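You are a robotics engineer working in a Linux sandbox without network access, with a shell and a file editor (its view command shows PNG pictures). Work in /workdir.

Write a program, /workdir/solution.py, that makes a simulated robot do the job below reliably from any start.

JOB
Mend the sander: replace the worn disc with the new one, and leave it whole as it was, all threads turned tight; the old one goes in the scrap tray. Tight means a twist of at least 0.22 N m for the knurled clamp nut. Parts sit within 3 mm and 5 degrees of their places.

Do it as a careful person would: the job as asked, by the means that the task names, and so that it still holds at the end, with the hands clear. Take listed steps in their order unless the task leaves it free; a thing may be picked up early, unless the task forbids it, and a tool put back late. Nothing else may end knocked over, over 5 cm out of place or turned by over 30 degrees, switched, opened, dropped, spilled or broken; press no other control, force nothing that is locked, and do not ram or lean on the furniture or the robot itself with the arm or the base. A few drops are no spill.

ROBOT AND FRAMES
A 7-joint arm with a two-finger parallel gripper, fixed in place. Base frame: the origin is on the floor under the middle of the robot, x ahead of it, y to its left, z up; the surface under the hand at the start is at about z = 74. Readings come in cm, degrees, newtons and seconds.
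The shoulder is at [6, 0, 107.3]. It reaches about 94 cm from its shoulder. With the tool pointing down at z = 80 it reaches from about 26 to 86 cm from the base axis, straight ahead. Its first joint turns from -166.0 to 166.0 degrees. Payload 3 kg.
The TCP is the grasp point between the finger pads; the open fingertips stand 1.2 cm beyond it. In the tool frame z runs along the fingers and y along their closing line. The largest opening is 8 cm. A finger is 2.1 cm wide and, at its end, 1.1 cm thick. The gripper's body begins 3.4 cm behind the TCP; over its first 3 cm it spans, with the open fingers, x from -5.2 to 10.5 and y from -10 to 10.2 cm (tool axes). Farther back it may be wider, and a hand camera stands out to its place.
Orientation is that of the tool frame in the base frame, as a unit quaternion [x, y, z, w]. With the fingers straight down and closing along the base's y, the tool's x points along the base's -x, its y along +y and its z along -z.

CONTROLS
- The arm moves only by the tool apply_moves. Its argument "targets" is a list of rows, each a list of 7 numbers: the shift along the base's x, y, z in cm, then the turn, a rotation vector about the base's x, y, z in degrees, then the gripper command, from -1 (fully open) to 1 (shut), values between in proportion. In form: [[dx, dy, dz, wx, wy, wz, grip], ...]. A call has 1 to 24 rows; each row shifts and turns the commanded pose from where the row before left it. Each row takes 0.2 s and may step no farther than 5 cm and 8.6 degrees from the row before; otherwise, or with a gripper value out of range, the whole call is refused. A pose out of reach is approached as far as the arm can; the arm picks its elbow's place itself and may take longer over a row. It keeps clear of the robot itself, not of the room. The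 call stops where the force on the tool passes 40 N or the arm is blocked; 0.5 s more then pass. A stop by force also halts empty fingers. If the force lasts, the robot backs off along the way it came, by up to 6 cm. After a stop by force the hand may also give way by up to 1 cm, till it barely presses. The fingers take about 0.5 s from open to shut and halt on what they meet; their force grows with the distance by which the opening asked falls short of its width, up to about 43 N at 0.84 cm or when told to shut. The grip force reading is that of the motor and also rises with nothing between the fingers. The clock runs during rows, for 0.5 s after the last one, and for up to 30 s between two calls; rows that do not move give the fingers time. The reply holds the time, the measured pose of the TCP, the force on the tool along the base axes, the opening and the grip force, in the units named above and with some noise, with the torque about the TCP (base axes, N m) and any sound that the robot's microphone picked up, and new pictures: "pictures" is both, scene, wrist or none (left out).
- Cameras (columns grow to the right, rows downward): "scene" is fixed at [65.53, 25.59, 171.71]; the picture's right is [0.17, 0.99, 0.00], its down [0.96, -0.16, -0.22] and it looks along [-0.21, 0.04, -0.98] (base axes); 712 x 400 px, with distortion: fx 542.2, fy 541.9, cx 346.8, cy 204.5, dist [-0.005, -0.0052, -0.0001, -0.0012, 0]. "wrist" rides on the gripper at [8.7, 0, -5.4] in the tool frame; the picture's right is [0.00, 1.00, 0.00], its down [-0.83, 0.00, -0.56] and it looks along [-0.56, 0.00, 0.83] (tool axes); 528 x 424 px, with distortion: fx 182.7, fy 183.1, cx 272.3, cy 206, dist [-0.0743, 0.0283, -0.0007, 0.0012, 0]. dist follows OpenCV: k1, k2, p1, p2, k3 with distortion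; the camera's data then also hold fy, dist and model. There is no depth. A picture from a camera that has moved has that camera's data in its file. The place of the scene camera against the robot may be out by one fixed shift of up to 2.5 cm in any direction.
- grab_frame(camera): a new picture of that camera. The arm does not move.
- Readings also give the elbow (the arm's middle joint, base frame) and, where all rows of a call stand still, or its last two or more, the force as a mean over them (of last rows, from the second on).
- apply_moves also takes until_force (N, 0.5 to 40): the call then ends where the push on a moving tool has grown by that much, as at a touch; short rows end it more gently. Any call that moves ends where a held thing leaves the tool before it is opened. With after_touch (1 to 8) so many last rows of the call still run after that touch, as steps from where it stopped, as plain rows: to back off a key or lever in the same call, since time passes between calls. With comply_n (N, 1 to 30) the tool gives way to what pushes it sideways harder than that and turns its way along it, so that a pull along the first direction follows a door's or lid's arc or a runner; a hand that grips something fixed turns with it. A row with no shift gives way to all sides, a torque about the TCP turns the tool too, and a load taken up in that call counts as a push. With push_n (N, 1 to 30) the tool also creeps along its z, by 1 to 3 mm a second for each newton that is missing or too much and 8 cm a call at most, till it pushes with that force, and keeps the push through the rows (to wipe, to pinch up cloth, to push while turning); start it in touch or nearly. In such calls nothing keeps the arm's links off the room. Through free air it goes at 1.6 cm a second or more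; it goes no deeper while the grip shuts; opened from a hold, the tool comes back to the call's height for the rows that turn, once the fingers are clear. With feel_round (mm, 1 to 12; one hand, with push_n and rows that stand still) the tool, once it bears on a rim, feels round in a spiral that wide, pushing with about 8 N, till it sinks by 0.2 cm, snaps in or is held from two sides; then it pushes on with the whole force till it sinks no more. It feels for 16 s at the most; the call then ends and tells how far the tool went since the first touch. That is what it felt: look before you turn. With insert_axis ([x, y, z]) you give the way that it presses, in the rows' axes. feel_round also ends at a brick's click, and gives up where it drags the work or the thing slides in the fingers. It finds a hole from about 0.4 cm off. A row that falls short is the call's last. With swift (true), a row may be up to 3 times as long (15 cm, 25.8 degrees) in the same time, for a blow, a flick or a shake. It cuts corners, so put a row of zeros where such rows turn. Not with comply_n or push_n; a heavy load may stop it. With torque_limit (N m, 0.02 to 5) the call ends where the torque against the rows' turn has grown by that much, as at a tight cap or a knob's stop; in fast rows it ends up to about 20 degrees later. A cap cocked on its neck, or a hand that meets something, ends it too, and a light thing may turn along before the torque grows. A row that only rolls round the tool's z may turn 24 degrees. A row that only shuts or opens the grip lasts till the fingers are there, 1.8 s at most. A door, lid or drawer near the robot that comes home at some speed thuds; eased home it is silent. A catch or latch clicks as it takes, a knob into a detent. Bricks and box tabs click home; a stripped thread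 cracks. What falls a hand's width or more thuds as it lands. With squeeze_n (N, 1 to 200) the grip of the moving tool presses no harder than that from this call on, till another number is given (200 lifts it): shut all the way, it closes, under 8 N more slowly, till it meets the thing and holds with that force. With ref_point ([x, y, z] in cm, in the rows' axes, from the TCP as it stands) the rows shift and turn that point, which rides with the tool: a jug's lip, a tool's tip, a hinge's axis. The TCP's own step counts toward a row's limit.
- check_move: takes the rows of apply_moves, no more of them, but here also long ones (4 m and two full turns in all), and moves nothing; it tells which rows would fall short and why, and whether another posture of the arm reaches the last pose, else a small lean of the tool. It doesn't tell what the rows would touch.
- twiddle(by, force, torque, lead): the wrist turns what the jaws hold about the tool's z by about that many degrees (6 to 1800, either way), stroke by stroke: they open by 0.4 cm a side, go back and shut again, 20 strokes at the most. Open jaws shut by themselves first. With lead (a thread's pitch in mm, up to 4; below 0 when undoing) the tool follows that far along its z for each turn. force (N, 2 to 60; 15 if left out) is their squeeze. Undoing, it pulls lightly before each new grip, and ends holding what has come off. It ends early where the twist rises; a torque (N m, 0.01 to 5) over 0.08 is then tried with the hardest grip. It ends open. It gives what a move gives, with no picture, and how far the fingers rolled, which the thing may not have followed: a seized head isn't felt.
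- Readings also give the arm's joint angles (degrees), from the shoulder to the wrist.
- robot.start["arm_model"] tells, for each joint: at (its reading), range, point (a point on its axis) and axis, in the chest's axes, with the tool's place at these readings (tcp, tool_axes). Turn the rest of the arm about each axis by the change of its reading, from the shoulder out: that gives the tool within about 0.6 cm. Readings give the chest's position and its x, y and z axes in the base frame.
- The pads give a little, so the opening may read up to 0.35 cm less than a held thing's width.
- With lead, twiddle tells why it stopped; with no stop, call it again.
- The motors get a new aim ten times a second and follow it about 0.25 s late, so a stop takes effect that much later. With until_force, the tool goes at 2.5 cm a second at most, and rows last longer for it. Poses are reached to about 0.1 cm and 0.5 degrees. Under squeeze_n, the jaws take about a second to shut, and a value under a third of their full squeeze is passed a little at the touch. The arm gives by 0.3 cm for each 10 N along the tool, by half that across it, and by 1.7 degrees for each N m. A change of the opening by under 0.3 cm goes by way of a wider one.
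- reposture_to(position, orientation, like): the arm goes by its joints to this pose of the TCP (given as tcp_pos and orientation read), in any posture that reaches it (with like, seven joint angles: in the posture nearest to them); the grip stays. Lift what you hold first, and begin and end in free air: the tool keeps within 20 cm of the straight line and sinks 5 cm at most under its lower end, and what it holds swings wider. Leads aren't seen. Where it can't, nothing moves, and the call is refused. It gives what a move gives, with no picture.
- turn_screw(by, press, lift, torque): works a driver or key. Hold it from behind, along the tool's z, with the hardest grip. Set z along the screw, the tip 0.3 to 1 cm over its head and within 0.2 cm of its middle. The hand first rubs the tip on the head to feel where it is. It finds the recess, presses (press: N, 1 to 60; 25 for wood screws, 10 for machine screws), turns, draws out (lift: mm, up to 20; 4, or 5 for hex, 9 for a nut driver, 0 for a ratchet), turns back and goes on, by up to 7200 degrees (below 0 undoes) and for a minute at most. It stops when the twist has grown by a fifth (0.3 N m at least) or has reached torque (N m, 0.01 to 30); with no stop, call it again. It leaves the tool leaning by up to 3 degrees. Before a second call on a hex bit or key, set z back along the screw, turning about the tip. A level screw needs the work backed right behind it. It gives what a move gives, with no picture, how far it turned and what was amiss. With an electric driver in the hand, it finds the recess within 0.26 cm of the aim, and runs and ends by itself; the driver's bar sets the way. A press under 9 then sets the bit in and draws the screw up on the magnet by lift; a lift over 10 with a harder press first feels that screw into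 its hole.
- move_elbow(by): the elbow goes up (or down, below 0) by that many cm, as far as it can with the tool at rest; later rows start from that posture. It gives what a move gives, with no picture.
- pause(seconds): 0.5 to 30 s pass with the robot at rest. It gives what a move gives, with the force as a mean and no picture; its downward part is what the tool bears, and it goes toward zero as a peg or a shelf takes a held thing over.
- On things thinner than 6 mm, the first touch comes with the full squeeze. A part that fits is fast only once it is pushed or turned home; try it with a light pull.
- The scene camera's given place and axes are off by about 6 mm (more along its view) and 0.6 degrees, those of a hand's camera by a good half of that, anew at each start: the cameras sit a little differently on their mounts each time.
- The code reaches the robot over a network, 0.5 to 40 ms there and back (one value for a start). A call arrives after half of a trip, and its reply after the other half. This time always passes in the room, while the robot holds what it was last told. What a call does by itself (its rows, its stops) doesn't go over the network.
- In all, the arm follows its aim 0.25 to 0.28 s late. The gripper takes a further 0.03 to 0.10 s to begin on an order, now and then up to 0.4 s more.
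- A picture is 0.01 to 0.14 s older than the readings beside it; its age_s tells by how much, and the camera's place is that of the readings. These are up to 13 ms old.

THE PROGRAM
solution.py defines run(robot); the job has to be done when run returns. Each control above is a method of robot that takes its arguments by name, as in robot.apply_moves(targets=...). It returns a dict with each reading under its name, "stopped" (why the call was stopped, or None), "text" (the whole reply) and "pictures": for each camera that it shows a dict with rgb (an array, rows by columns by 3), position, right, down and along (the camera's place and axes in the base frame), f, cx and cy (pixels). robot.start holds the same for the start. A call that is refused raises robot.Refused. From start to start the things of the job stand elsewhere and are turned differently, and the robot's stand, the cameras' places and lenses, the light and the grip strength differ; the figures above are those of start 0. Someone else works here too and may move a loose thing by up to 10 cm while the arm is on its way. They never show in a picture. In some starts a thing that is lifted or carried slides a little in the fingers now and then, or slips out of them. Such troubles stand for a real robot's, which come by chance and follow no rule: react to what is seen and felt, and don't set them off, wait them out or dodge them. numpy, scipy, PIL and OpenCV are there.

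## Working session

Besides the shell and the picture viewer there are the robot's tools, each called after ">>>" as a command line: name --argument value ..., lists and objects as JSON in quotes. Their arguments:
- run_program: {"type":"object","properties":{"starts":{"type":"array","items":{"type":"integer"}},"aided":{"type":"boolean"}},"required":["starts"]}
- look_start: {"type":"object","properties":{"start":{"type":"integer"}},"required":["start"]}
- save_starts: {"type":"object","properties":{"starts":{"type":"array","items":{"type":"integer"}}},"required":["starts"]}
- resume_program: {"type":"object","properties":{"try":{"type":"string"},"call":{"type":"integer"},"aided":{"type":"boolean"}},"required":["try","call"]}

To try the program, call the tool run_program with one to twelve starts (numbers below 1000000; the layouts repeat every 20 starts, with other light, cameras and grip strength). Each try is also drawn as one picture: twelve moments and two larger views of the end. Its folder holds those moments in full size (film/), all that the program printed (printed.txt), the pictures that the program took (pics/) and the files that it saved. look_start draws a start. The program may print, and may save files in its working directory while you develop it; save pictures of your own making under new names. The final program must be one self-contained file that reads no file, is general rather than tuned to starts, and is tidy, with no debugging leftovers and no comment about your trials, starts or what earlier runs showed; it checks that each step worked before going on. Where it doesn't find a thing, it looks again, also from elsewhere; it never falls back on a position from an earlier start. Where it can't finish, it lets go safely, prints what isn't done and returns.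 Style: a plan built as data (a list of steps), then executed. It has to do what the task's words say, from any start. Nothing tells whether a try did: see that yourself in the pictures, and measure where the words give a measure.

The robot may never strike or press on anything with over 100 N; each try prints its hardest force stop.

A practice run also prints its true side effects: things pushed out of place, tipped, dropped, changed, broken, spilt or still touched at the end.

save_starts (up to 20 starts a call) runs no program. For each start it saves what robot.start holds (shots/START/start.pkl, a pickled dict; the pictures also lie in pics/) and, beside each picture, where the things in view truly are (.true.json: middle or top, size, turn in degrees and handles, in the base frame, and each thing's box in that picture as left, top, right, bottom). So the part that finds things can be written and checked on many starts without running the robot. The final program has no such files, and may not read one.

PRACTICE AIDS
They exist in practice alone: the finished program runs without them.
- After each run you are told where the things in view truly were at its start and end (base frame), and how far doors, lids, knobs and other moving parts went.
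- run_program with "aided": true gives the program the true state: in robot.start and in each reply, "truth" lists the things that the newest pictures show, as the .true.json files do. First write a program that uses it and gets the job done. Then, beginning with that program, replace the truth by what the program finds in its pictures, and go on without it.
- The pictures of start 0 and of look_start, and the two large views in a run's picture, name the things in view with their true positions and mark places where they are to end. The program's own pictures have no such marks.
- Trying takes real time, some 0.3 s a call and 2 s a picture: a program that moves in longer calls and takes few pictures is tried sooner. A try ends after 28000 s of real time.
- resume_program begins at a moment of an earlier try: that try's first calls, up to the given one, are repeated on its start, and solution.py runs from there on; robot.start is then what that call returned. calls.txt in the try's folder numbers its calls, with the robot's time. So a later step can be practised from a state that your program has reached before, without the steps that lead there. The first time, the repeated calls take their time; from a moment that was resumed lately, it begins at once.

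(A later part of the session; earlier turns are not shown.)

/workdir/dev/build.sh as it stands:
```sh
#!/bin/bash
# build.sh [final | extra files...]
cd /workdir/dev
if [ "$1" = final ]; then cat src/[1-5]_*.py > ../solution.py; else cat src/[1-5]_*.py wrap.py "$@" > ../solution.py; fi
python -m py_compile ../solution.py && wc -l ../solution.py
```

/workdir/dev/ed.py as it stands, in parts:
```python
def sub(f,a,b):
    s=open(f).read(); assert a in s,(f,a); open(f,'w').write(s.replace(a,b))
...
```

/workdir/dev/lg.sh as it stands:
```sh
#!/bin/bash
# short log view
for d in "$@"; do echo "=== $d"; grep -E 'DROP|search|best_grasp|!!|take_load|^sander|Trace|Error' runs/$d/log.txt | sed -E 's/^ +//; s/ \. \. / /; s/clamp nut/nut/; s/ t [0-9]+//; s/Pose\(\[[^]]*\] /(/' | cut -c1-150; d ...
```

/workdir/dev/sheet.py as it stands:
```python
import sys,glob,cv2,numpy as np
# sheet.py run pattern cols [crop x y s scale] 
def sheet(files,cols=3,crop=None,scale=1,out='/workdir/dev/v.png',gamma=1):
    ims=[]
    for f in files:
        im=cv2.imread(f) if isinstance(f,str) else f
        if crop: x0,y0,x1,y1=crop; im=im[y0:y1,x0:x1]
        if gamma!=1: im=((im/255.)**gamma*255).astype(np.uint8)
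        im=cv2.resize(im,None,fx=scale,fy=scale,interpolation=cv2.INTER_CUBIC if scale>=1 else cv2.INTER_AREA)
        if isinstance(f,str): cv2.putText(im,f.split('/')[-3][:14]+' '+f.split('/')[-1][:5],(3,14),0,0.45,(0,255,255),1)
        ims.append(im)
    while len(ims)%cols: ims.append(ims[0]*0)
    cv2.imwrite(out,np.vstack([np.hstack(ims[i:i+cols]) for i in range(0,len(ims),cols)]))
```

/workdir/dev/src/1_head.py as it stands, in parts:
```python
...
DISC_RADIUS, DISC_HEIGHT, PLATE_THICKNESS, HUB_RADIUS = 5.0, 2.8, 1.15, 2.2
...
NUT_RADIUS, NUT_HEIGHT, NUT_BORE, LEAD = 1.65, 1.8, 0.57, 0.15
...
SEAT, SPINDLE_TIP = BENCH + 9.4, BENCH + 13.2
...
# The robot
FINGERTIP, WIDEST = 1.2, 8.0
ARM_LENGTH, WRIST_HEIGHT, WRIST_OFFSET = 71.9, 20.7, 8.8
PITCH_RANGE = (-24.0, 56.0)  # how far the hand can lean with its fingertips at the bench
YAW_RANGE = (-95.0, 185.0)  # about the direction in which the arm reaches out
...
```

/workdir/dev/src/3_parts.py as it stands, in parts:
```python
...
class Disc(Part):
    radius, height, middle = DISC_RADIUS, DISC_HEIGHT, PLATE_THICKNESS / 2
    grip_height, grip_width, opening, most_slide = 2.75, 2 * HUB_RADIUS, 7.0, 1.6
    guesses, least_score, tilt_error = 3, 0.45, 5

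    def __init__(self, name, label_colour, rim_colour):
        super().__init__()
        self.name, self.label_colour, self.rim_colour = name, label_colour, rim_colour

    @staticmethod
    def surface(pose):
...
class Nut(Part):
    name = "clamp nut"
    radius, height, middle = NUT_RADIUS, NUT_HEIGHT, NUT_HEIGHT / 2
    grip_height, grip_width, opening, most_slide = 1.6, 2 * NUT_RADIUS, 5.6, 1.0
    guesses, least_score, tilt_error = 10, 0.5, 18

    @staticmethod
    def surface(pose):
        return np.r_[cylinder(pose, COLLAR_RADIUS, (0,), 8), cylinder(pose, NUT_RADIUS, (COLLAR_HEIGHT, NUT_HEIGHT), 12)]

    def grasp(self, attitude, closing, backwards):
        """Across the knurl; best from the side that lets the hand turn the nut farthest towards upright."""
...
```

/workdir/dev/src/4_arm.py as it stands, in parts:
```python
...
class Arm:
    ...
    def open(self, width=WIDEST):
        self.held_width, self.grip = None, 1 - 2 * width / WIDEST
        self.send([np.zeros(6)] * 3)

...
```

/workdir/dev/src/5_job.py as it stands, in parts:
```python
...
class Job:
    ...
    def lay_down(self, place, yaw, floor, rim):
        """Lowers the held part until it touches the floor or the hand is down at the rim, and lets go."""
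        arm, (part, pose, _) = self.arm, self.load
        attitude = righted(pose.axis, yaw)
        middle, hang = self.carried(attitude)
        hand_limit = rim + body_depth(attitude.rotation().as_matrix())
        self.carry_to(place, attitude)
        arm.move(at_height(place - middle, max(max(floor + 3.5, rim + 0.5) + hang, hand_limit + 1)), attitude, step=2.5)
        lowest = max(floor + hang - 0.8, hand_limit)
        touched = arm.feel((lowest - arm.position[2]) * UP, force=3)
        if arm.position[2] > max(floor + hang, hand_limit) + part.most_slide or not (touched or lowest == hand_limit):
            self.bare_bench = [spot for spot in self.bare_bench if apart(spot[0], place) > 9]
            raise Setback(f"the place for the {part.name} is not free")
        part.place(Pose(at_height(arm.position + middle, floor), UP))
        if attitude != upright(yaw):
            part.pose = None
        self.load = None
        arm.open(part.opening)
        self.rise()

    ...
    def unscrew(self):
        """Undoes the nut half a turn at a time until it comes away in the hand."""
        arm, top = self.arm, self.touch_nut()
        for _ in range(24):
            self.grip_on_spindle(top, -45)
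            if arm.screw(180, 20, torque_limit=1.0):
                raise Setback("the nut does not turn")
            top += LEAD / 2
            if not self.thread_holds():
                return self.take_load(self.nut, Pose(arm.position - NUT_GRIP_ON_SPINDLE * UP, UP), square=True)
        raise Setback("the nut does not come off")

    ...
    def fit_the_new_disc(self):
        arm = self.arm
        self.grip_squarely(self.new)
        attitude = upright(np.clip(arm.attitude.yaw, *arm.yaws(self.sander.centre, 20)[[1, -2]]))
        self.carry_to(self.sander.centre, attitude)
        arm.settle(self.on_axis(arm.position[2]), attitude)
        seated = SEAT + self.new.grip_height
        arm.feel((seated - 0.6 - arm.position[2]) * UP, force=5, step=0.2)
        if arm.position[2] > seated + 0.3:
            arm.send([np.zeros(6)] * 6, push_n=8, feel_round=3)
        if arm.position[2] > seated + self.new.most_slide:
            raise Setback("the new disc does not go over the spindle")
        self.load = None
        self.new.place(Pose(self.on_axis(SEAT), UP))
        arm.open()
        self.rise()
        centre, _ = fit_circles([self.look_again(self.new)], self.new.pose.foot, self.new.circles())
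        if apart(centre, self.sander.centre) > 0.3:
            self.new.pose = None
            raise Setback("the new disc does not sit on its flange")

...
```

```bash
cd /workdir && cat dev/wrap.py dev/x3.py dev/rec.py dev/ed.py; dev/lg.sh 019_start26 019_start27 019_start28
```

```text
# ======== dev wrapper ========
import pickle,sys,traceback,time,os,random as _random
np.set_printoptions(precision=2,suppress=True,linewidth=200)
_LOG=[];_SHOTS=[];_T={};_S={'depth':0,'job':None,'searches':[]}
def _log(*a): _LOG.append('  '*_S['depth']+' '.join(str(x) for x in a))
class _Proxy:
    def __init__(s,r): s.r=r; s.start=r.start; s.Refused=r.Refused; s.last=r.start; s.drop=None; s.n=0
    def upd(s,l):
        s.n+=1
        for t in l.get('truth',[]): _T[t['name'][:4]]=t
    def apply_moves(s,targets,**k):
        if s.drop is not None and targets[0][6]==1 and 'until_force' not in k and 'torque_limit' not in k:
            p=np.array(s.last['tcp_pos']); rows=np.array(targets); q=p+np.cumsum(rows[:,:3],axis=0)
            hit=[i for i in range(len(q)) if s.drop(q[i])]
            if hit:
                i=hit[0]; s.drop=None; rows[i:,6]=-.35; rows=rows[:i+2].tolist()+[[0,0,1.5,0,0,0,-.35]]*3+[[0]*6+[1]]*3
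                s.r.apply_moves(targets=rows[:24]); l=s.r.apply_moves(targets=[[0]*6+[1]]*3); _log('DROP at',q[i],l['tcp_pos']); s.last=l; s.upd(l); return l
        l=s.r.apply_moves(targets=targets,**k); s.last=l; s.upd(l)
        if l['stopped'] or 'heard' in l['text']: _log('#%d'%s.n,'t',l['clock'],l['tcp_pos'],'w',l['grip_width'],'F',l['force'],'T',l['ft_torque'][2],(l['stopped'] or '')[:50],[x for x in l['text'].split('\n') if 'heard' in x])
        return l
    def grab_frame(s,camera):
        l=s.r.grab_frame(camera=camera); s.upd(l)
        _SHOTS.append(dict(cam=camera,pic=l['pictures'][camera],tcp=s.last['tcp_pos'],quat=s.last['orientation'],truth=l.get('truth',[]),n=s.n)); return l
    def __getattr__(s,k): return getattr(s.r,k)
def _fmt(x):
    if isinstance(x,Part): return x.name
    if isinstance(x,Pose): return 'Pose(%s tilt %.0f az %.0f)'%(x.foot,tilt(x.axis),bearing(x.axis))
    if isinstance(x,tuple): return '('+','.join(_fmt(y) for y in x)+')'
    if isinstance(x,(View,list)): return '.'
    if isinstance(x,(float,np.floating)): return '%.2f'%x
    return str(x)
def _truth(name):
    t=_T.get({'clamp nut':'knur'}.get(name,name[:4])); return 'TRUE %s tilt %s'%(t['centre'],t['tilt']) if t and 'centre' in t else ''
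def _wrap(cls,name):
    f=getattr(cls,name)
    def g(s,*a,**k):
        i=len(_LOG); _log(name,*map(_fmt,a),'#%d t %.0f'%(_S['px'].n,_S['px'].last['clock'])); _S['depth']+=1
        if name=='search':
            j=_S['job']; _S['searches'].append(dict(part=s.name,shots=list(range(len(_SHOTS)-len(a[0]),len(_SHOTS))),others=a[1],near=a[2],mount=j.arm.mount,datum=j.arm.datum,sander=tuple(j.sander),tray=tuple(j.tray),truth=dict(_T)))
        if name=='carry_to' and 'HOOK' in globals(): HOOK(s,*a)
        try:
            r=f(s,*a,**k)
            if r is not None: _LOG[i]+=' -> '+_fmt(r)
            if name in('search','confirm'):
                q=r[1] if name=='search' else r
                _LOG[i]+=' centre %s '%(q and q.foot+q.axis*s.height/2)+_truth(s.name)
            if name=='take_load': _LOG[i]+=' w %.2f '%s.arm.held_width+_truth(a[0].name)
            return r
        except Setback as e: _LOG[i]+=' !! %s'%e; raise
        finally: _S['depth']-=1
    setattr(cls,name,g)
for _n in 'locate best_grasp pick_up take_load carry_to lay_down free_spot make_safe touch_nut unscrew start_thread'.split(): _wrap(Job,_n)
for _n in('search','confirm'): _wrap(Part,_n)
_perform=perform
def perform(job,title,action):
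    _S['job']=job; _log('==',title,'#%d'%_S['px'].n); r=_perform(job,title,action)
    if 'tray and' in title: _log('sander',job.sander,'tray',job.tray,'mount',job.arm.mount,'datum',job.arm.datum,_truth('worn'))
    return r
_run=run
def run(robot):
    _S['px']=_Proxy(robot)
    try: _run(_S['px'])
    except Exception as e: _log(traceback.format_exc()); print('CRASH',repr(e))
    finally:
        open('log.txt','w').write('\n'.join(_LOG)+'\n')
        pickle.dump(dict(shots=_SHOTS,searches=_S['searches']),open('rec.pkl','wb'))
_rng=np.random.default_rng(); _left={'worn disc':2,'new disc':2}
def HOOK(job,place,att):
    n=job.load.part.name
    if _left.get(n) and job.load.square:
        c=job.sander.centre
        if n=='worn disc': r=_rng.uniform(5,17); _S['px'].drop=lambda q: apart(q,c)>r and q[2]>90; _left[n]-=1
        elif apart(place,c)<1: r=_rng.uniform(1,11); _S['px'].drop=lambda q: apart(q,c)<r and q[2]>90; _left[n]-=1
PLAN[6:]=[]
import sys,glob,json,time,pickle; sys.path.insert(0,'/workdir/dev')
exec(''.join(open(f).read() for f in sorted(glob.glob('/workdir/dev/src/[1-5]_*.py'))))
from sheet import sheet
np.set_printoptions(precision=2,suppress=True,linewidth=200)
def rec(d): return pickle.load(open('/workdir/runs/%s/rec.pkl'%d,'rb'))
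def mk(x,mount=np.zeros(6),datum=0):
    return View(x['pic'],datum,mount,np.array(x['tcp'])+Rotation.from_quat(x['quat']).apply([1.05,0,1.2]))
def crop(v,p,half=4,size=300,pts=None,gamma=.7,text=''):
    uv=v.project(np.array(p,float)); s=half*v.scale(np.array(p,float)); k=size/2/s
    M=np.array([[k,0,size/2-uv[0]*k],[0,k,size/2-uv[1]*k]])
    im=cv2.warpAffine(v.picture['rgb'][...,::-1].copy(),M,(size,size),flags=cv2.INTER_CUBIC)
    im=((im/255.)**gamma*255).astype(np.uint8)
    if pts is not None:
        for q in (v.project(pts)-uv)*k+size/2: cv2.circle(im,(int(q[0]),int(q[1])),1,(0,255,255),-1)
    cv2.putText(im,text,(3,14),0,.5,(0,255,255),1)
    return im
def tr(truth,k):
    for t in (truth.values() if isinstance(truth,dict) else truth):
        if t['name'][:4]==k and 'centre' in t: return np.array(t['centre'],float),t['tilt']
    return None,None
def sub(f,a,b):
    s=open(f).read(); assert a in s,(f,a); open(f,'w').write(s.replace(a,b))
def between(f,a,b,new):
    s=open(f).read(); i=s.index(a); j=s.index(b,i) if b else len(s); open(f,'w').write(s[:i]+new+s[j:])
=== 019_start26
sander Fixture(centre=array([55.88, 36.06,  0.  ]), heading=np.float64(314.0)) tray Fixture(centre=array([69.74, 21.  , 74.  ]), heading=np.float64(13
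take_load nut (tilt 0 az 0) #97 w 3.33 TRUE [55.9, 36.1, 88.7] tilt 0
best_grasp worn disc #105 -> ([55.88 36.06 86.15],(80.86,0.00,0),7.00,4.40,0.00)
take_load worn disc (tilt 0 az 0) #117 w 4.30 TRUE [55.9, 36.1, 84.8] tilt 0
lay_down [69.74 21.   74.  ] 44.25 #117 !! it slipped out of the fingers
carry_to [69.74 21.   74.  ] (44.25,0.00,0.00) #117 !! it slipped out of the fingers
DROP at [63.6  27.63 91.85] [65.0, 25.81, 96.5]
search [65.   25.81 96.5 ] 18 #129 -> (0.89,(tilt 12 az 139)) centre [63.22 27.28 81.29] TRUE [63.3, 27.1, 81.3] tilt 6
search [63.34 27.17 80.48] 18 #137 -> (0.86,(tilt 9 az 140)) centre [63.19 27.21 81.23] TRUE [63.3, 27.1, 81.3] tilt 6
best_grasp worn disc #137 -> ([63.02 27.35 82.56],(140.25,0.00,0),7.00,4.40,4.72)
take_load worn disc (tilt 9 az 140) #150 w 4.23 TRUE [63.3, 27.1, 81.3] tilt 6
search [69.56 21.36 74.98] 18 #167 -> (0.78,(tilt 4 az 129)) centre [69.53 21.52 75.54] TRUE [69.5, 21.3, 75.8] tilt 0
best_grasp new disc #167 -> ([47.79 47.96 76.75],(-26.07,0.00,0),7.00,4.40,0.00)
take_load new disc (tilt 0 az 0) #176 w 4.31 TRUE [47.8, 48.1, 75.4] tilt 0
carry_to [55.88 36.06  0.  ] (-25.88,0.00,0.00) #176 !! it slipped out of the fingers
DROP at [51.91 42.08 91.98] [53.15, 40.03, 96.51]
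pick_up new disc #180 !! the new disc lies so that the hand cannot grip it
search [53.15 40.03 96.51] 18 #188 -> (0.90,(tilt 175 az -60)) centre [49.77 45.76 75.28] TRUE [49.7, 45.8, 75.4] tilt 180
search [49.73 45.83 76.11] 18 #196 -> (0.89,(tilt 179 az -148)) centre [49.78 45.9  75.06] TRUE [49.7, 45.8, 75.4] tilt 180
best_grasp new disc #196 !! the new disc lies so that the hand cannot grip it
pick_up new disc #197 !! the new disc lies so that the hand cannot grip it
search [49.79 45.91 76.22] 18 #205 -> (0.89,(tilt 179 az 134)) centre [49.78 45.85 75.05] TRUE [49.7, 45.8, 75.4] tilt 180
best_grasp new disc #205 !! the new disc lies so that the hand cannot grip it
pick_up new disc #206 !! the new disc lies so that the hand cannot grip it
search [49.78 45.84 76.22] 18 #214 -> (0.89,(tilt 179 az -35)) centre [49.79 45.86 75.02] TRUE [49.7, 45.8, 75.4] tilt 180
best_grasp new disc #214 !! the new disc lies so that the hand cannot grip it
pick_up new disc #215 !! the new disc lies so that the hand cannot grip it
search [49.78 45.87 76.22] 18 #223 -> (0.89,(tilt 179 az -100)) centre [49.78 45.87 75.07] TRUE [49.7, 45.8, 75.4] tilt 180
best_grasp new disc #223 !! the new disc lies so that the hand cannot grip it
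pick_up new disc #224 !! the new disc lies so that the hand cannot grip it
search [49.78 45.88 76.22] 18 #232 -> (0.89,(tilt 179 az -126)) centre [49.78 45.86 75.03] TRUE [49.7, 45.8, 75.4] tilt 180
best_grasp new disc #232 !! the new disc lies so that the hand cannot grip it
pick_up new disc #233 !! the new disc lies so that the hand cannot grip it
search [49.79 45.86 76.22] 18 #241 -> (0.89,(tilt 179 az -122)) centre [49.76 45.86 75.09] TRUE [49.7, 45.8, 75.4] tilt 180
best_grasp new disc #241 !! the new disc lies so that the hand cannot grip it
=== 019_start27
sander Fixture(centre=array([48.79, 43.15,  0.  ]), heading=np.float64(316.0)) tray Fixture(centre=array([62.2 , 28.03, 74.  ]), heading=np.float64(13
take_load nut (tilt 0 az 0) #93 w 3.23 TRUE [48.8, 43.2, 88.5] tilt 0
lay_down [36.73 33.1  74.  ] 52.15 #93 !! it slipped out of the fingers
carry_to [36.73 33.1  74.  ] (52.15,0.00,0.00) #93 !! it slipped out of the fingers
search [48.88 43.23 90.66] 18 #105 -> (0.79,(tilt 4 az -161)) centre [48.78 43.12 87.88] TRUE [48.8, 43.1, 87.9] tilt 0
take_load nut (tilt 0 az 0) #158 w 3.23 TRUE [48.9, 43.1, 88.5] tilt 0
lay_down [36.73 33.1  74.  ] 52.15 #158 !! the place for the nut is not free
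lay_down [30.73 47.1  74.  ] 67.31 #163 !! the place for the nut is not free
search [30.69 46.92 76.6 ] 18 #180 -> (0.78,(tilt 7 az 132)) centre [30.71 46.7  74.98] TRUE [30.7, 46.9, 74.9] tilt 0
best_grasp nut #180 -> ([30.71 46.7  75.6 ],(87.13,0.00,0),5.60,3.30,45.00)
take_load nut (tilt 0 az 0) #191 w 3.31 TRUE [30.6, 46.8, 74.9] tilt 0
best_grasp worn disc #199 -> ([48.79 43.15 86.15],(90.25,0.00,0),7.00,4.40,0.00)
take_load worn disc (tilt 0 az 0) #211 w 4.17 TRUE [48.7, 43.1, 84.8] tilt 0
lay_down [62.71 28.48 74.  ] 44.03 #211 !! it slipped out of the fingers
carry_to [62.71 28.48 74.  ] (44.03,0.00,0.00) #211 !! it slipped out of the fingers
DROP at [54.9  36.66 91.98] [56.47, 35.04, 96.58]
search [56.47 35.04 96.56] 18 #223 -> (0.62,(tilt 89 az -63)) centre [47.49 28.84 78.81] TRUE [47.8, 28.9, 79.0] tilt 90
search [47.11 29.58 78.81] 18 #231 -> (0.82,(tilt 89 az -64)) centre [47.67 28.93 78.85] TRUE [47.8, 28.9, 79.0] tilt 90
best_grasp worn disc #231 -> ([47.3  29.67 83.  ],(31.35,0.00,0),4.00,1.15,4.91)
take_load worn disc (tilt 90 az -64) #239 w 1.24 TRUE [47.8, 29.1, 79.0] tilt 90
search [62.66 27.43 74.98] 18 #258 -> (0.81,(tilt 2 az -160)) centre [61.89 27.84 75.54] TRUE [62.1, 27.8, 75.8] tilt 0
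best_grasp new disc #258 -> ([41.56 59.47 76.75],(104.13,0.00,0),7.00,4.40,0.00)
take_load new disc (tilt 0 az 0) #267 w 4.19 TRUE [41.5, 59.4, 75.4] tilt 0
carry_to [48.79 43.15  0.  ] (104.13,0.00,0.00) #267 !! it slipped out of the fingers
DROP at [46.95 47.29 92.02] [47.82, 45.19, 96.24]
pick_up new disc #271 !! the new disc lies so that the hand cannot grip it
search [47.82 45.19 96.22] 18 #279 -> (0.51,(tilt 174 az -109)) centre [31.32 69.76 76.5 ] TRUE [30.8, 71.3, 75.4] tilt 180
search [31.35 69.84 77.32] 18 #287 -> (0.87,(tilt 178 az -128)) centre [30.77 71.36 75.08] TRUE [30.8, 71.3, 75.4] tilt 180
best_grasp new disc #287 !! the new disc lies so that the hand cannot grip it
pick_up new disc #288 !! the new disc lies so that the hand cannot grip it
search [30.79 71.38 76.22] 18 #296 -> (0.88,(tilt 179 az -133)) centre [30.81 71.37 75.01] TRUE [30.8, 71.3, 75.4] tilt 180
best_grasp new disc #296 !! the new disc lies so that the hand cannot grip it
pick_up new disc #297 !! the new disc lies so that the hand cannot grip it
search [30.82 71.38 76.22] 18 #305 -> (0.88,(tilt 179 az -136)) centre [30.77 71.39 75.05] TRUE [30.8, 71.3, 75.4] tilt 180
best_grasp new disc #305 !! the new disc lies so that the hand cannot grip it
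pick_up new disc #306 !! the new disc lies so that the hand cannot grip it
search [30.79 71.4  76.22] 18 #314 -> (0.88,(tilt 179 az -134)) centre [30.77 71.38 75.03] TRUE [30.8, 71.3, 75.4] tilt 180
best_grasp new disc #314 !! the new disc lies so that the hand cannot grip it
pick_up new disc #315 !! the new disc lies so that the hand cannot grip it
search [30.79 71.4  76.22] 18 #323 -> (0.88,(tilt 179 az -123)) centre [30.78 71.36 75.08] TRUE [30.8, 71.3, 75.4] tilt 180
best_grasp new disc #323 !! the new disc lies so that the hand cannot grip it
pick_up new disc #324 !! the new disc lies so that the hand cannot grip it
search [30.79 71.37 76.22] 18 #332 -> (0.88,(tilt 179 az -152)) centre [30.77 71.36 75.04] TRUE [30.8, 71.3, 75.4] tilt 180
best_grasp new disc #332 !! the new disc lies so that the hand cannot grip it
=== 019_start28
sander Fixture(centre=array([48.8, 29. ,  0. ]), heading=np.float64(314.0)) tray Fixture(centre=array([62.57, 14.04, 74.  ]), heading=np.float64(133.6
take_load nut (tilt 0 az 0) #102 w 3.33 TRUE [48.8, 28.9, 88.6] tilt 0
best_grasp worn disc #110 -> ([48.8  29.   86.15],(79.12,0.00,0),7.00,4.40,0.00)
take_load worn disc (tilt 0 az 0) #121 w 4.28 TRUE [48.8, 29.0, 84.8] tilt 0
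lay_down [62.57 14.04 74.  ] 43.67 #121 !! it slipped out of the fingers
carry_to [62.57 14.04 74.  ] (43.67,0.00,0.00) #121 !! it slipped out of the fingers
DROP at [56.44 20.77 91.97] [57.86, 19.13, 96.57]
search [57.86 19.13 96.57] 18 #133 -> (0.58,(tilt 89 az 115)) centre [45.92 17.17 79.31] TRUE [45.8, 17.2, 79.0] tilt 90
search [46.27 16.42 79.3 ] 18 #141 -> (0.82,(tilt 89 az 115)) centre [45.79 17.31 78.95] TRUE [45.8, 17.2, 79.0] tilt 90
best_grasp worn disc #141 -> ([46.14 16.56 83.  ],(26.67,0.00,0),4.00,1.15,1.67)
take_load worn disc (tilt 90 az 115) #152 w 1.28 TRUE [45.8, 17.1, 79.0] tilt 90
search [62.31 14.15 74.98] 18 #171 -> (0.71,(tilt 4 az 52)) centre [62.56 14.44 75.66] TRUE [62.5, 14.2, 75.8] tilt 0
best_grasp new disc #171 -> ([34.3  37.6  76.75],(8.03,0.00,0),7.00,4.40,0.00)
take_load new disc (tilt 0 az 0) #181 w 4.31 TRUE [34.3, 37.5, 75.4] tilt 0
carry_to [48.8 29.   0. ] (7.91,0.00,0.00) #181 !! it slipped out of the fingers
DROP at [44.66 31.4  91.79] [46.93, 30.24, 96.49]
search [46.93 30.24 96.49] 18 #193 -> (0.73,(tilt 56 az 146)) centre [42.78 33.64 78.73] TRUE [42.8, 33.6, 78.7] tilt 54
search [43.35 33.25 78.27] 18 #201 -> (0.73,(tilt 55 az 146)) centre [42.84 33.65 78.69] TRUE [42.8, 33.6, 78.7] tilt 54
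best_grasp new disc #201 -> ([41.92 34.26 79.47],(146.15,48.00,0),7.00,4.40,3.58)
take_load new disc (tilt 55 az 146) #214 w 4.22 TRUE [42.8, 33.5, 78.8] tilt 55
best_grasp new disc #223 -> ([64.49 49.18 76.75],(85.06,0.00,0),7.00,4.40,0.00)
take_load new disc (tilt 0 az 0) #234 w 4.18 TRUE [64.2, 49.2, 75.4] tilt 0
carry_to [48.8 29.   0. ] (85.06,0.00,0.00) #234 !! it slipped out of the fingers
DROP at [54.39 36.35 92.06] [53.23, 34.46, 96.6]
search [53.23 34.46 96.6 ] 18 #246 -> (0.97,(tilt 10 az 9)) centre [56.15 37.47 76.02] TRUE [56.0, 37.5, 75.9] tilt 6
search [56.01 37.45 75.21] 18 #254 -> (0.94,(tilt 8 az 30)) centre [56.1  37.56 75.86] TRUE [56.0, 37.5, 75.9] tilt 6
best_grasp new disc #254 -> ([56.26 37.65 77.19],(221.88,0.00,0),7.00,4.40,5.43)
take_load new disc (tilt 8 az 30) #264 w 4.29 TRUE [56.1, 37.4, 75.9] tilt 6
best_grasp new disc #273 -> ([64.65 48.99 76.75],(84.88,0.00,0),7.00,4.40,0.00)
take_load new disc (tilt 0 az 0) #284 w 4.18 TRUE [64.7, 49.0, 75.4] tilt 0
```

```bash
cd /workdir && dev/lg.sh 019_start29 019_start30 019_start31; ls runs/019_start26; ls runs/019_start26/film
```

```text
=== 019_start29
sander Fixture(centre=array([45.25, 39.61,  0.  ]), heading=np.float64(316.0)) tray Fixture(centre=array([59.08, 24.59, 74.  ]), heading=np.float64(13
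take_load nut (tilt 0 az 0) #92 w 3.28 TRUE [45.2, 39.6, 88.6] tilt 0
best_grasp worn disc #100 -> ([45.25 39.61 86.15],(90.27,0.00,0),7.00,4.40,0.00)
take_load worn disc (tilt 0 az 0) #110 w 4.21 TRUE [45.2, 39.6, 84.8] tilt 0
lay_down [59.08 24.59 74.  ] 43.81 #110 !! it slipped out of the fingers
carry_to [59.08 24.59 74.  ] (43.81,0.00,0.00) #110 !! it slipped out of the fingers
DROP at [51.39 32.96 92.11] [52.91, 31.26, 96.45]
search [52.91 31.26 96.43] 18 #122 -> (0.85,(tilt 39 az -38)) centre [53.86 31.3  78.04] TRUE [53.8, 31.4, 77.9] tilt 36
search [53.45 31.62 77.4 ] 18 #130 -> (0.79,(tilt 37 az -36)) centre [53.83 31.39 77.95] TRUE [53.8, 31.4, 77.9] tilt 36
best_grasp worn disc #130 -> ([54.49 30.91 79.02],(-30.93,16.00,0),7.00,4.40,13.67)
take_load worn disc (tilt 37 az -36) #140 w 4.29 TRUE [53.8, 31.5, 77.9] tilt 36
search [60.98 22.08 74.98] 18 #158 -> (0.78,(tilt 3 az 90)) centre [61.16 22.18 75.55] TRUE [61.1, 22.1, 75.8] tilt 0
best_grasp new disc #158 -> ([39.   53.86 76.75],(-36.49,0.00,0),7.00,4.40,0.00)
take_load new disc (tilt 0 az 0) #170 w 4.29 TRUE [38.8, 53.9, 75.4] tilt 0
carry_to [45.25 39.61  0.  ] (-29.73,0.00,0.00) #170 !! it slipped out of the fingers
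DROP at [41.67 47.76 92.03] [42.63, 45.56, 96.52]
search [42.63 45.56 96.5 ] 18 #182 -> (0.96,(tilt 5 az 116)) centre [38.11 51.26 75.64] TRUE [38.0, 51.2, 75.4] tilt 0
search [38.14 51.19 74.82] 18 #190 -> (0.93,(tilt 1 az 104)) centre [38.12 51.25 75.34] TRUE [38.0, 51.2, 75.4] tilt 0
best_grasp new disc #190 -> ([38.13 51.23 76.75],(-37.08,0.00,0),7.00,4.40,0.00)
take_load new disc (tilt 0 az 0) #202 w 4.32 TRUE [38.0, 51.2, 75.4] tilt 0
carry_to [45.25 39.61  0.  ] (-29.73,0.00,0.00) #202 !! it slipped out of the fingers
DROP at [40.53 47.22 91.95] [41.55, 45.37, 96.5]
search [41.55 45.37 96.48] 18 #214 -> (0.94,(tilt 4 az 86)) centre [36.58 51.35 75.55] TRUE [36.4, 51.3, 75.4] tilt 0
search [36.57 51.29 74.73] 18 #222 -> (0.93,(tilt 2 az 39)) centre [36.56 51.35 75.34] TRUE [36.4, 51.3, 75.4] tilt 0
best_grasp new disc #222 -> ([36.55 51.34 76.75],(-25.74,0.00,0),7.00,4.40,0.00)
take_load new disc (tilt 0 az 0) #230 w 4.31 TRUE [36.4, 51.3, 75.4] tilt 0
=== 019_start30
sander Fixture(centre=array([45.24, 46.68,  0.  ]), heading=np.float64(316.0)) tray Fixture(centre=array([58.73, 31.83, 74.  ]), heading=np.float64(13
take_load nut (tilt 0 az 0) #96 w 3.25 TRUE [45.3, 46.8, 88.5] tilt 0
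best_grasp worn disc #105 -> ([45.24 46.68 86.15],(94.94,0.00,0),7.00,4.40,0.00)
take_load worn disc (tilt 0 az 0) #113 w 4.24 TRUE [45.2, 46.7, 84.8] tilt 0
lay_down [58.73 31.83 74.  ] 44.52 #113 !! it slipped out of the fingers
carry_to [58.73 31.83 74.  ] (44.52,0.00,0.00) #113 !! it slipped out of the fingers
DROP at [49.72 41.73 92.02] [51.25, 40.06, 96.5]
search [51.25 40.06 96.48] 18 #125 -> (0.79,(tilt 7 az -121)) centre [42.83 34.81 76.06] TRUE [42.6, 34.8, 76.2] tilt 10
search [42.88 34.9  75.24] 18 #133 -> (0.90,(tilt 11 az -153)) centre [42.47 34.86 76.12] TRUE [42.6, 34.8, 76.2] tilt 10
best_grasp worn disc #133 -> ([42.25 34.75 77.44],(78.61,0.00,-8),7.00,4.40,3.94)
take_load worn disc (tilt 11 az -153) #143 w 4.29 TRUE [42.4, 34.8, 76.2] tilt 10
search [58.3  31.84 74.98] 18 #161 -> (0.80,(tilt 3 az 165)) centre [57.99 31.98 75.5 ] TRUE [58.2, 31.9, 75.8] tilt 0
best_grasp new disc #161 -> ([35.74 60.68 76.75],(-11.11,0.00,0),7.00,4.40,0.00)
take_load new disc (tilt 0 az 0) #170 w 4.19 TRUE [35.7, 60.5, 75.4] tilt 0
carry_to [45.24 46.68  0.  ] (-11.25,0.00,0.00) #170 !! it slipped out of the fingers
DROP at [42.49 50.6  92.03] [44.0, 48.7, 96.57]
pick_up new disc #174 !! the new disc lies so that the hand cannot grip it
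search [44.   48.7  96.55] 18 #182 -> (0.84,(tilt 177 az -75)) centre [38.88 56.5  75.41] TRUE [38.7, 56.6, 75.4] tilt 180
search [38.87 56.54 76.23] 18 #190 -> (0.90,(tilt 180 az -93)) centre [38.7  56.71 75.05] TRUE [38.7, 56.6, 75.4] tilt 180
best_grasp new disc #190 !! the new disc lies so that the hand cannot grip it
pick_up new disc #191 !! the new disc lies so that the hand cannot grip it
search [38.7  56.71 76.22] 18 #199 -> (0.90,(tilt 179 az 145)) centre [38.71 56.71 75.06] TRUE [38.7, 56.6, 75.4] tilt 180
best_grasp new disc #199 !! the new disc lies so that the hand cannot grip it
pick_up new disc #200 !! the new disc lies so that the hand cannot grip it
search [38.72 56.7  76.22] 18 #208 -> (0.90,(tilt 179 az -40)) centre [38.67 56.72 75.08] TRUE [38.7, 56.6, 75.4] tilt 180
best_grasp new disc #208 !! the new disc lies so that the hand cannot grip it
pick_up new disc #209 !! the new disc lies so that the hand cannot grip it
search [38.67 56.73 76.22] 18 #217 -> (0.90,(tilt 179 az 173)) centre [38.67 56.7  75.07] TRUE [38.7, 56.6, 75.4] tilt 180
best_grasp new disc #217 !! the new disc lies so that the hand cannot grip it
pick_up new disc #218 !! the new disc lies so that the hand cannot grip it
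search [38.69 56.7  76.22] 18 #226 -> (0.90,(tilt 179 az -45)) centre [38.68 56.69 75.06] TRUE [38.7, 56.6, 75.4] tilt 180
best_grasp new disc #226 !! the new disc lies so that the hand cannot grip it
pick_up new disc #227 !! the new disc lies so that the hand cannot grip it
search [38.68 56.7  76.22] 18 #235 -> (0.90,(tilt 179 az 158)) centre [38.68 56.7  75.07] TRUE [38.7, 56.6, 75.4] tilt 180
best_grasp new disc #235 !! the new disc lies so that the hand cannot grip it
=== 019_start31
sander Fixture(centre=array([45.24, 32.54,  0.  ]), heading=np.float64(314.0)) tray Fixture(centre=array([59.2 , 17.53, 74.  ]), heading=np.float64(13
take_load nut (tilt 0 az 0) #100 w 3.25 TRUE [45.4, 32.5, 88.6] tilt 0
best_grasp worn disc #108 -> ([45.24 32.54 86.15],(84.65,0.00,0),7.00,4.40,0.00)
take_load worn disc (tilt 0 az 0) #117 w 4.23 TRUE [45.2, 32.5, 84.8] tilt 0
lay_down [59.2  17.53 74.  ] 44.58 #117 !! it slipped out of the fingers
carry_to [59.2  17.53 74.  ] (44.58,0.00,0.00) #117 !! it slipped out of the fingers
DROP at [56.08 20.89 91.97] [57.65, 19.14, 96.46]
search [57.65 19.14 96.46] 18 #129 -> (0.78,(tilt 175 az -162)) centre [60.12 16.75 75.62] TRUE [60.1, 16.8, 75.8] tilt 180
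search [60.19 16.77 76.44] 18 #137 -> (0.72,(tilt 177 az -0)) centre [60.06 16.8  75.64] TRUE [60.1, 16.8, 75.8] tilt 180
best_grasp new disc #137 -> ([35.58 52.1  76.75],(105.40,0.00,0),7.00,4.40,0.00)
take_load new disc (tilt 0 az 0) #145 w 4.26 TRUE [35.7, 51.9, 75.4] tilt 0
carry_to [45.24 32.54  0.  ] (105.11,0.00,0.00) #145 !! it slipped out of the fingers
DROP at [44.2  34.72 92.02] [45.38, 32.54, 96.26]
search [45.38 32.54 96.26] 18 #157 -> (0.93,(tilt 4 az 147)) centre [36.16 46.   75.51] TRUE [36.3, 46.0, 75.4] tilt 0
search [36.2  45.97 74.69] 18 #165 -> (0.95,(tilt 3 az -7)) centre [36.38 45.99 75.44] TRUE [36.3, 46.0, 75.4] tilt 0
best_grasp new disc #165 -> ([36.34 46.   76.75],(-18.43,0.00,0),7.00,4.40,0.00)
take_load new disc (tilt 0 az 0) #178 w 4.23 TRUE [36.3, 45.9, 75.4] tilt 0
carry_to [45.24 32.54  0.  ] (-18.19,0.00,0.00) #178 !! it slipped out of the fingers
DROP at [42.58 36.26 92.05] [44.15, 34.51, 96.42]
pick_up new disc #182 !! the new disc lies so that the hand cannot grip it
search [44.15 34.51 96.42] 18 #190 -> (0.90,(tilt 178 az -168)) centre [32.66 51.55 75.08] TRUE [32.7, 51.4, 75.4] tilt 180
search [32.69 51.56 75.91] 18 #198 -> (0.91,(tilt 179 az -164)) centre [32.75 51.48 75.2 ] TRUE [32.7, 51.4, 75.4] tilt 180
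best_grasp new disc #198 !! the new disc lies so that the hand cannot grip it
pick_up new disc #199 !! the new disc lies so that the hand cannot grip it
search [32.76 51.48 76.22] 18 #207 -> (0.91,(tilt 179 az -27)) centre [32.71 51.48 75.21] TRUE [32.7, 51.4, 75.4] tilt 180
best_grasp new disc #207 !! the new disc lies so that the hand cannot grip it
pick_up new disc #208 !! the new disc lies so that the hand cannot grip it
search [32.71 51.48 76.22] 18 #216 -> (0.91,(tilt 179 az -162)) centre [32.71 51.48 75.24] TRUE [32.7, 51.4, 75.4] tilt 180
best_grasp new disc #216 !! the new disc lies so that the hand cannot grip it
pick_up new disc #217 !! the new disc lies so that the hand cannot grip it
search [32.72 51.48 76.22] 18 #225 -> (0.91,(tilt 179 az -124)) centre [32.69 51.48 75.18] TRUE [32.7, 51.4, 75.4] tilt 180
best_grasp new disc #225 !! the new disc lies so that the hand cannot grip it
pick_up new disc #226 !! the new disc lies so that the hand cannot grip it
search [32.7  51.49 76.22] 18 #234 -> (0.91,(tilt 179 az -128)) centre [32.71 51.48 75.24] TRUE [32.7, 51.4, 75.4] tilt 180
best_grasp new disc #234 !! the new disc lies so that the hand cannot grip it
calls.txt
film
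film.png
log.txt
pics
printed.txt
rec.pkl
solution.py
00_0s.png
01_19s.png
02_43s.png
03_67s.png
04_93s.png
05_117s.png
06_150s.png
07_194s.png
08_246s.png
09_317s.png
10_395s.png
11_471s.png
```

```bash
cd /workdir && grep -n -A32 'take_load clamp nut' runs/019_start27/log.txt | sed -n 1,110p | cut -c1-200; echo ------; grep -n -A30 'best_grasp worn disc #130' runs/019_start29/log.txt | cut -c1-220
```

```text
23:    take_load clamp nut Pose([48.78 43.19 87.71] tilt 0 az 0) #93 t 198 w 3.23 TRUE [48.8, 43.2, 88.5] tilt 0
24-free_spot #93 t 198 -> ([36.73 33.1  74.  ],52.15)
25-lay_down [36.73 33.1  74.  ] 52.15 #93 t 198 !! it slipped out of the fingers
26-  carry_to [36.73 33.1  74.  ] (52.15,0.00,0.00) #93 t 198 !! it slipped out of the fingers
27-    #94 t 203.8 [48.88, 43.23, 90.68] w 0.0 F [-0.2, 0.6, 0.1] T -0.05 stopped in row 5: the held thing left the tool; th []
28-make_safe #94 t 204
29-pick_up clamp nut #97 t 208
30-  locate clamp nut #97 t 208
31-    search . . [48.88 43.23 90.66] 18 #105 t 220 -> (0.79,Pose([48.84 43.14 86.98] tilt 4 az -161)) centre [48.78 43.12 87.88] TRUE [48.8, 43.1, 87.9] tilt 0
32-  unscrew #105 t 220
33-    touch_nut #105 t 220 -> 88.84
34-      #108 t 236.6 [48.88, 43.13, 90.06] w 0.0 F [0.2, 0.3, 0.5] T 0.05 stopped in row 13: the force on the tool changed b []
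35-    #116 t 249.1 [48.76, 43.16, 88.68] w 3.24 F [0.3, -3.4, 0.2] T 0.05 stopped in row 3: the force on the tool changed by []
36-    #121 t 262.2 [48.7, 43.14, 88.78] w 3.25 F [1.0, 0.4, -1.0] T -0.03 stopped in row 4: the force on the tool changed by []
37-    #128 t 277.5 [48.8, 43.15, 88.81] w 3.22 F [0.2, -0.4, 0.1] T -0.02 stopped in row 3: the force on the tool changed by []
38-    #133 t 290.5 [48.81, 43.13, 88.89] w 3.26 F [-0.8, -0.2, 1.0] T 0.0 stopped in row 3: the force on the tool changed by []
39-    #138 t 303.5 [48.8, 43.12, 89.03] w 3.22 F [0.7, 1.1, -0.2] T 0.05 stopped in row 3: the force on the tool changed by []
40-    #143 t 316.4 [48.87, 43.16, 89.11] w 3.27 F [1.2, 0.3, 0.5] T 0.03 stopped in row 2: the force on the tool changed by []
41-    #148 t 329.4 [48.8, 43.15, 89.24] w 3.23 F [-1.2, -0.5, -0.1] T 0.02 stopped in row 3: the force on the tool changed by []
42-    #153 t 342.5 [48.8, 43.17, 89.19] w 3.23 F [-0.3, 0.1, -0.4] T -0.01 stopped in row 4: the force on the tool changed by []
43:    take_load clamp nut Pose([48.79 43.15 88.32] tilt 0 az 0) #158 t 355 w 3.23 TRUE [48.9, 43.1, 88.5] tilt 0
44-free_spot #158 t 355 -> ([36.73 33.1  74.  ],52.15)
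45-lay_down [36.73 33.1  74.  ] 52.15 #158 t 355 !! the place for the clamp nut is not free
46-  carry_to [36.73 33.1  74.  ] (52.15,0.00,0.00) #158 t 355
47-  #163 t 371.0 [36.71, 32.95, 76.61] w 3.23 F [0.6, -0.3, 1.1] T -0.02 stopped in row 17: the force on the tool changed b []
48-make_safe #163 t 371
49-  free_spot #163 t 371 -> ([30.73 47.1  74.  ],67.31)
50-  lay_down [30.73 47.1  74.  ] 67.31 #163 t 371 !! the place for the clamp nut is not free
51-    carry_to [30.73 47.1  74.  ] (67.31,0.00,0.00) #163 t 371
52-    #168 t 386.1 [30.69, 46.93, 76.62] w 3.23 F [-0.1, -0.6, -0.8] T -0.01 stopped in row 18: the force on the tool changed b []
53-  #169 t 387.0 [30.69, 46.92, 76.62] w 3.23 F [-0.3, -0.5, 0.0] T -0.01 stopped in row 2: the force on the tool changed by []
54-pick_up clamp nut #172 t 393
55-  locate clamp nut #172 t 393
56-    search . . [30.69 46.92 76.6 ] 18 #180 t 405 -> (0.78,Pose([30.79 46.62 74.09] tilt 7 az 132)) centre [30.71 46.7  74.98] TRUE [30.7, 46.9, 74.9] tilt 0
57-  best_grasp clamp nut #180 t 405 -> ([30.71 46.7  75.6 ],(87.13,0.00,0),5.60,3.30,45.00)
58-  confirm . . #182 t 426 -> Pose([30.74 46.87 74.  ] tilt 0 az 0) centre [30.74 46.87 74.9 ] TRUE [30.7, 46.9, 74.9] tilt 0
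59-  confirm . . #184 t 427 -> Pose([30.64 46.77 74.  ] tilt 0 az 0) centre [30.64 46.77 74.9 ] TRUE [30.7, 46.9, 74.9] tilt 0
60:  take_load clamp nut Pose([30.62 46.83 74.  ] tilt 0 az 0) #191 t 437 w 3.31 TRUE [30.6, 46.8, 74.9] tilt 0
61-free_spot #191 t 437 -> ([24.73 55.1  74.  ],96.23)
62-lay_down [24.73 55.1  74.  ] 96.23 #191 t 437
63-  carry_to [24.73 55.1  74.  ] (96.23,0.00,0.00) #191 t 437
64-  #196 t 451.5 [24.7, 55.14, 75.55] w 3.29 F [-0.7, -0.5, -0.7] T 0.0 stopped in row 24: the force on the tool changed b []
65-== put the worn disc into the scrap tray #199
66-pick_up worn disc #199 t 457
67-  best_grasp worn disc #199 t 457 -> ([48.79 43.15 86.15],(90.25,0.00,0),7.00,4.40,0.00)
68-  confirm . . #201 t 460 -> Pose([48.68 43.04 83.4 ] tilt 0 az 0) centre [48.68 43.04 84.8 ] TRUE [48.8, 43.1, 84.8] tilt 0
69-  confirm . . #203 t 461 -> Pose([48.67 42.97 83.4 ] tilt 0 az 0) centre [48.67 42.97 84.8 ] TRUE [48.8, 43.1, 84.8] tilt 0
70-  take_load worn disc Pose([48.79 43.15 83.4 ] tilt 0 az 0) #211 t 472 w 4.17 TRUE [48.7, 43.1, 84.8] tilt 0
71-lay_down [62.71 28.48 74.  ] 44.03 #211 t 472 !! it slipped out of the fingers
72-  carry_to [62.71 28.48 74.  ] (44.03,0.00,0.00) #211 t 472 !! it slipped out of the fingers
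73-    DROP at [54.9  36.66 91.98] [56.47, 35.04, 96.58]
74-make_safe #214 t 480
75-locate worn disc #215 t 481
76-  search . . [56.47 35.04 96.56] 18 #223 t 495 -> (0.62,Pose([46.85 30.09 78.8 ] tilt 89 az -63)) centre [47.49 28.84 78.81] TRUE [47.8, 28.9, 79.0] tilt 90
77-  search . . [47.11 29.58 78.81] 18 #231 t 508 -> (0.82,Pose([47.04 30.19 78.84] tilt 89 az -64)) centre [47.67 28.93 78.85] TRUE [47.8, 28.9, 79.0] tilt 90
78-pick_up worn disc #231 t 508
79-  best_grasp worn disc #231 t 508 -> ([47.3  29.67 83.  ],(31.35,0.00,0),4.00,1.15,4.91)
80-  confirm . . #233 t 516 -> Pose([47.24 30.27 79.  ] tilt 90 az -64) centre [47.87 29.02 79.  ] TRUE [47.8, 28.9, 79.0] tilt 90
81-  confirm . . #235 t 517 -> Pose([47.25 30.25 79.  ] tilt 90 az -64) centre [47.88 28.99 79.  ] TRUE [47.8, 28.9, 79.0] tilt 90
82-  take_load worn disc Pose([47.25 30.25 79.  ] tilt 90 az -64) #239 t 523 w 1.24 TRUE [47.8, 29.1, 79.0] tilt 90
83-lay_down [62.72 27.28 74.  ] 43.96 #239 t 523
84-  carry_to [62.72 27.28 74.  ] (43.96,0.00,-22.00) #239 t 523
85-  #246 t 542.6 [61.64, 28.55, 82.97] w 1.24 F [-0.9, -0.7, 0.6] T 0.0 stopped in row 3: the force on the tool changed by []
86-locate worn disc #250 t 549
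87-  search . . [62.66 27.43 74.98] 18 #258 t 563 -> (0.81,Pose([61.93 27.86 74.15] tilt 2 az -160)) centre [61.89 27.84 75.54] TRUE [62.1, 27.8, 75.8] tilt 0
88-== fit the new disc #258
89-pick_up new disc #258 t 563
90-  best_grasp new disc #258 t 563 -> ([41.56 59.47 76.75],(104.13,0.00,0),7.00,4.40,0.00)
91-  confirm . . #260 t 570 -> Pose([41.56 59.42 74.  ] tilt 0 az 0) centre [41.56 59.42 75.4 ] TRUE [41.6, 59.5, 75.4] tilt 0
92-  confirm . . #262 t 571 -> Pose([41.56 59.37 74.  ] tilt 0 az 0) centre [41.56 59.37 75.4 ] TRUE [41.6, 59.5, 75.4] tilt 0
------
42:  best_grasp worn disc #130 t 269 -> ([54.49 30.91 79.02],(-30.93,16.00,0),7.00,4.40,13.67)
43-  confirm . . #132 t 275 -> Pose([53.26 31.87 76.83] tilt 37 az -36) centre [53.94 31.37 77.95] TRUE [53.8, 31.4, 77.9] tilt 36
44-  confirm . . #134 t 277 -> Pose([53.14 31.93 76.83] tilt 37 az -36) centre [53.82 31.43 77.95] TRUE [53.8, 31.4, 77.9] tilt 36
45-  take_load worn disc Pose([53.14 31.93 76.83] tilt 37 az -36) #140 t 285 w 4.29 TRUE [53.8, 31.5, 77.9] tilt 36
46-lay_down [60.86 22.13 74.  ] 48.66 #140 t 285
47-  carry_to [60.86 22.13 74.  ] (48.66,0.00,0.00) #140 t 285
48-  #147 t 306.2 [61.52, 22.6, 78.75] w 4.24 F [-0.6, -1.0, 0.3] T 0.01 stopped in row 24: the force on the tool changed b []
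49-locate worn disc #150 t 312
50-  search . . [60.98 22.08 74.98] 18 #158 t 325 -> (0.78,Pose([61.16 22.11 74.15] tilt 3 az 90)) centre [61.16 22.18 75.55] TRUE [61.1, 22.1, 75.8] tilt 0
51-== fit the new disc #158
52-pick_up new disc #158 t 325
53-  best_grasp new disc #158 t 325 -> ([39.   53.86 76.75],(-36.49,0.00,0),7.00,4.40,0.00)
54-  confirm . . #161 t 337 -> Pose([38.9  53.91 74.  ] tilt 0 az 0) centre [38.9  53.91 75.4 ] TRUE [38.8, 53.9, 75.4] tilt 0
55-  confirm . . #163 t 338 -> Pose([38.9  53.96 74.  ] tilt 0 az 0) centre [38.9  53.96 75.4 ] TRUE [38.8, 53.9, 75.4] tilt 0
56-  take_load new disc Pose([38.95 53.79 74.  ] tilt 0 az 0) #170 t 348 w 4.29 TRUE [38.8, 53.9, 75.4] tilt 0
57-carry_to [45.25 39.61  0.  ] (-29.73,0.00,0.00) #170 t 348 !! it slipped out of the fingers
58-  DROP at [41.67 47.76 92.03] [42.63, 45.56, 96.52]
59-make_safe #173 t 357
60-pick_up new disc #174 t 358
61-  locate new disc #174 t 358
62-    search . . [42.63 45.56 96.5 ] 18 #182 t 369 -> (0.96,Pose([38.17 51.14 74.24] tilt 5 az 116)) centre [38.11 51.26 75.64] TRUE [38.0, 51.2, 75.4] tilt 0
63-    search . . [38.14 51.19 74.82] 18 #190 t 383 -> (0.93,Pose([38.13 51.22 73.94] tilt 1 az 104)) centre [38.12 51.25 75.34] TRUE [38.0, 51.2, 75.4] tilt 0
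64-  best_grasp new disc #190 t 383 -> ([38.13 51.23 76.75],(-37.08,0.00,0),7.00,4.40,0.00)
65-  confirm . . #192 t 389 -> Pose([38.16 51.23 74.  ] tilt 0 az 0) centre [38.16 51.23 75.4 ] TRUE [38.0, 51.2, 75.4] tilt 0
66-  confirm . . #194 t 390 -> Pose([38.14 51.35 74.  ] tilt 0 az 0) centre [38.14 51.35 75.4 ] TRUE [38.0, 51.2, 75.4] tilt 0
67-  take_load new disc Pose([38.14 51.15 74.  ] tilt 0 az 0) #202 t 402 w 4.32 TRUE [38.0, 51.2, 75.4] tilt 0
68-carry_to [45.25 39.61  0.  ] (-29.73,0.00,0.00) #202 t 402 !! it slipped out of the fingers
69-  DROP at [40.53 47.22 91.95] [41.55, 45.37, 96.5]
70-make_safe #205 t 410
71-pick_up new disc #206 t 411
72-  locate new disc #206 t 411
```

```bash
cd /workdir/dev/src && python - <<'E'
exec(open('../ed.py').read())
sub('1_head.py','FINGERTIP, WIDEST = 1.2, 8.0\n','FINGERTIP, WIDEST = 1.2, 8.0\nMOST_SLIDE = 1.6  # how far a part can slide down in the fingers and still be held\n')
sub('3_parts.py','grip_height, grip_width, opening, most_slide = 2.75, 2 * HUB_RADIUS, 7.0, 1.6','grip_height, grip_width, opening = 2.75, 2 * HUB_RADIUS, 7.0')
sub('3_parts.py','grip_height, grip_width, opening, most_slide = 1.6, 2 * NUT_RADIUS, 5.6, 1.0','grip_height, grip_width, opening = 1.6, 2 * NUT_RADIUS, 5.6')
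sub('5_job.py','part.most_slide','MOST_SLIDE')
sub('5_job.py','self.new.most_slide','MOST_SLIDE')
sub('5_job.py','            top += LEAD / 2\n','            top = min(top + LEAD / 2, SPINDLE_TIP + NUT_HEIGHT)\n')
E
cd /workdir && rm -rf __pycache__ && dev/build.sh; rm -rf __pycache__
```

```text
1219 ../solution.py
```

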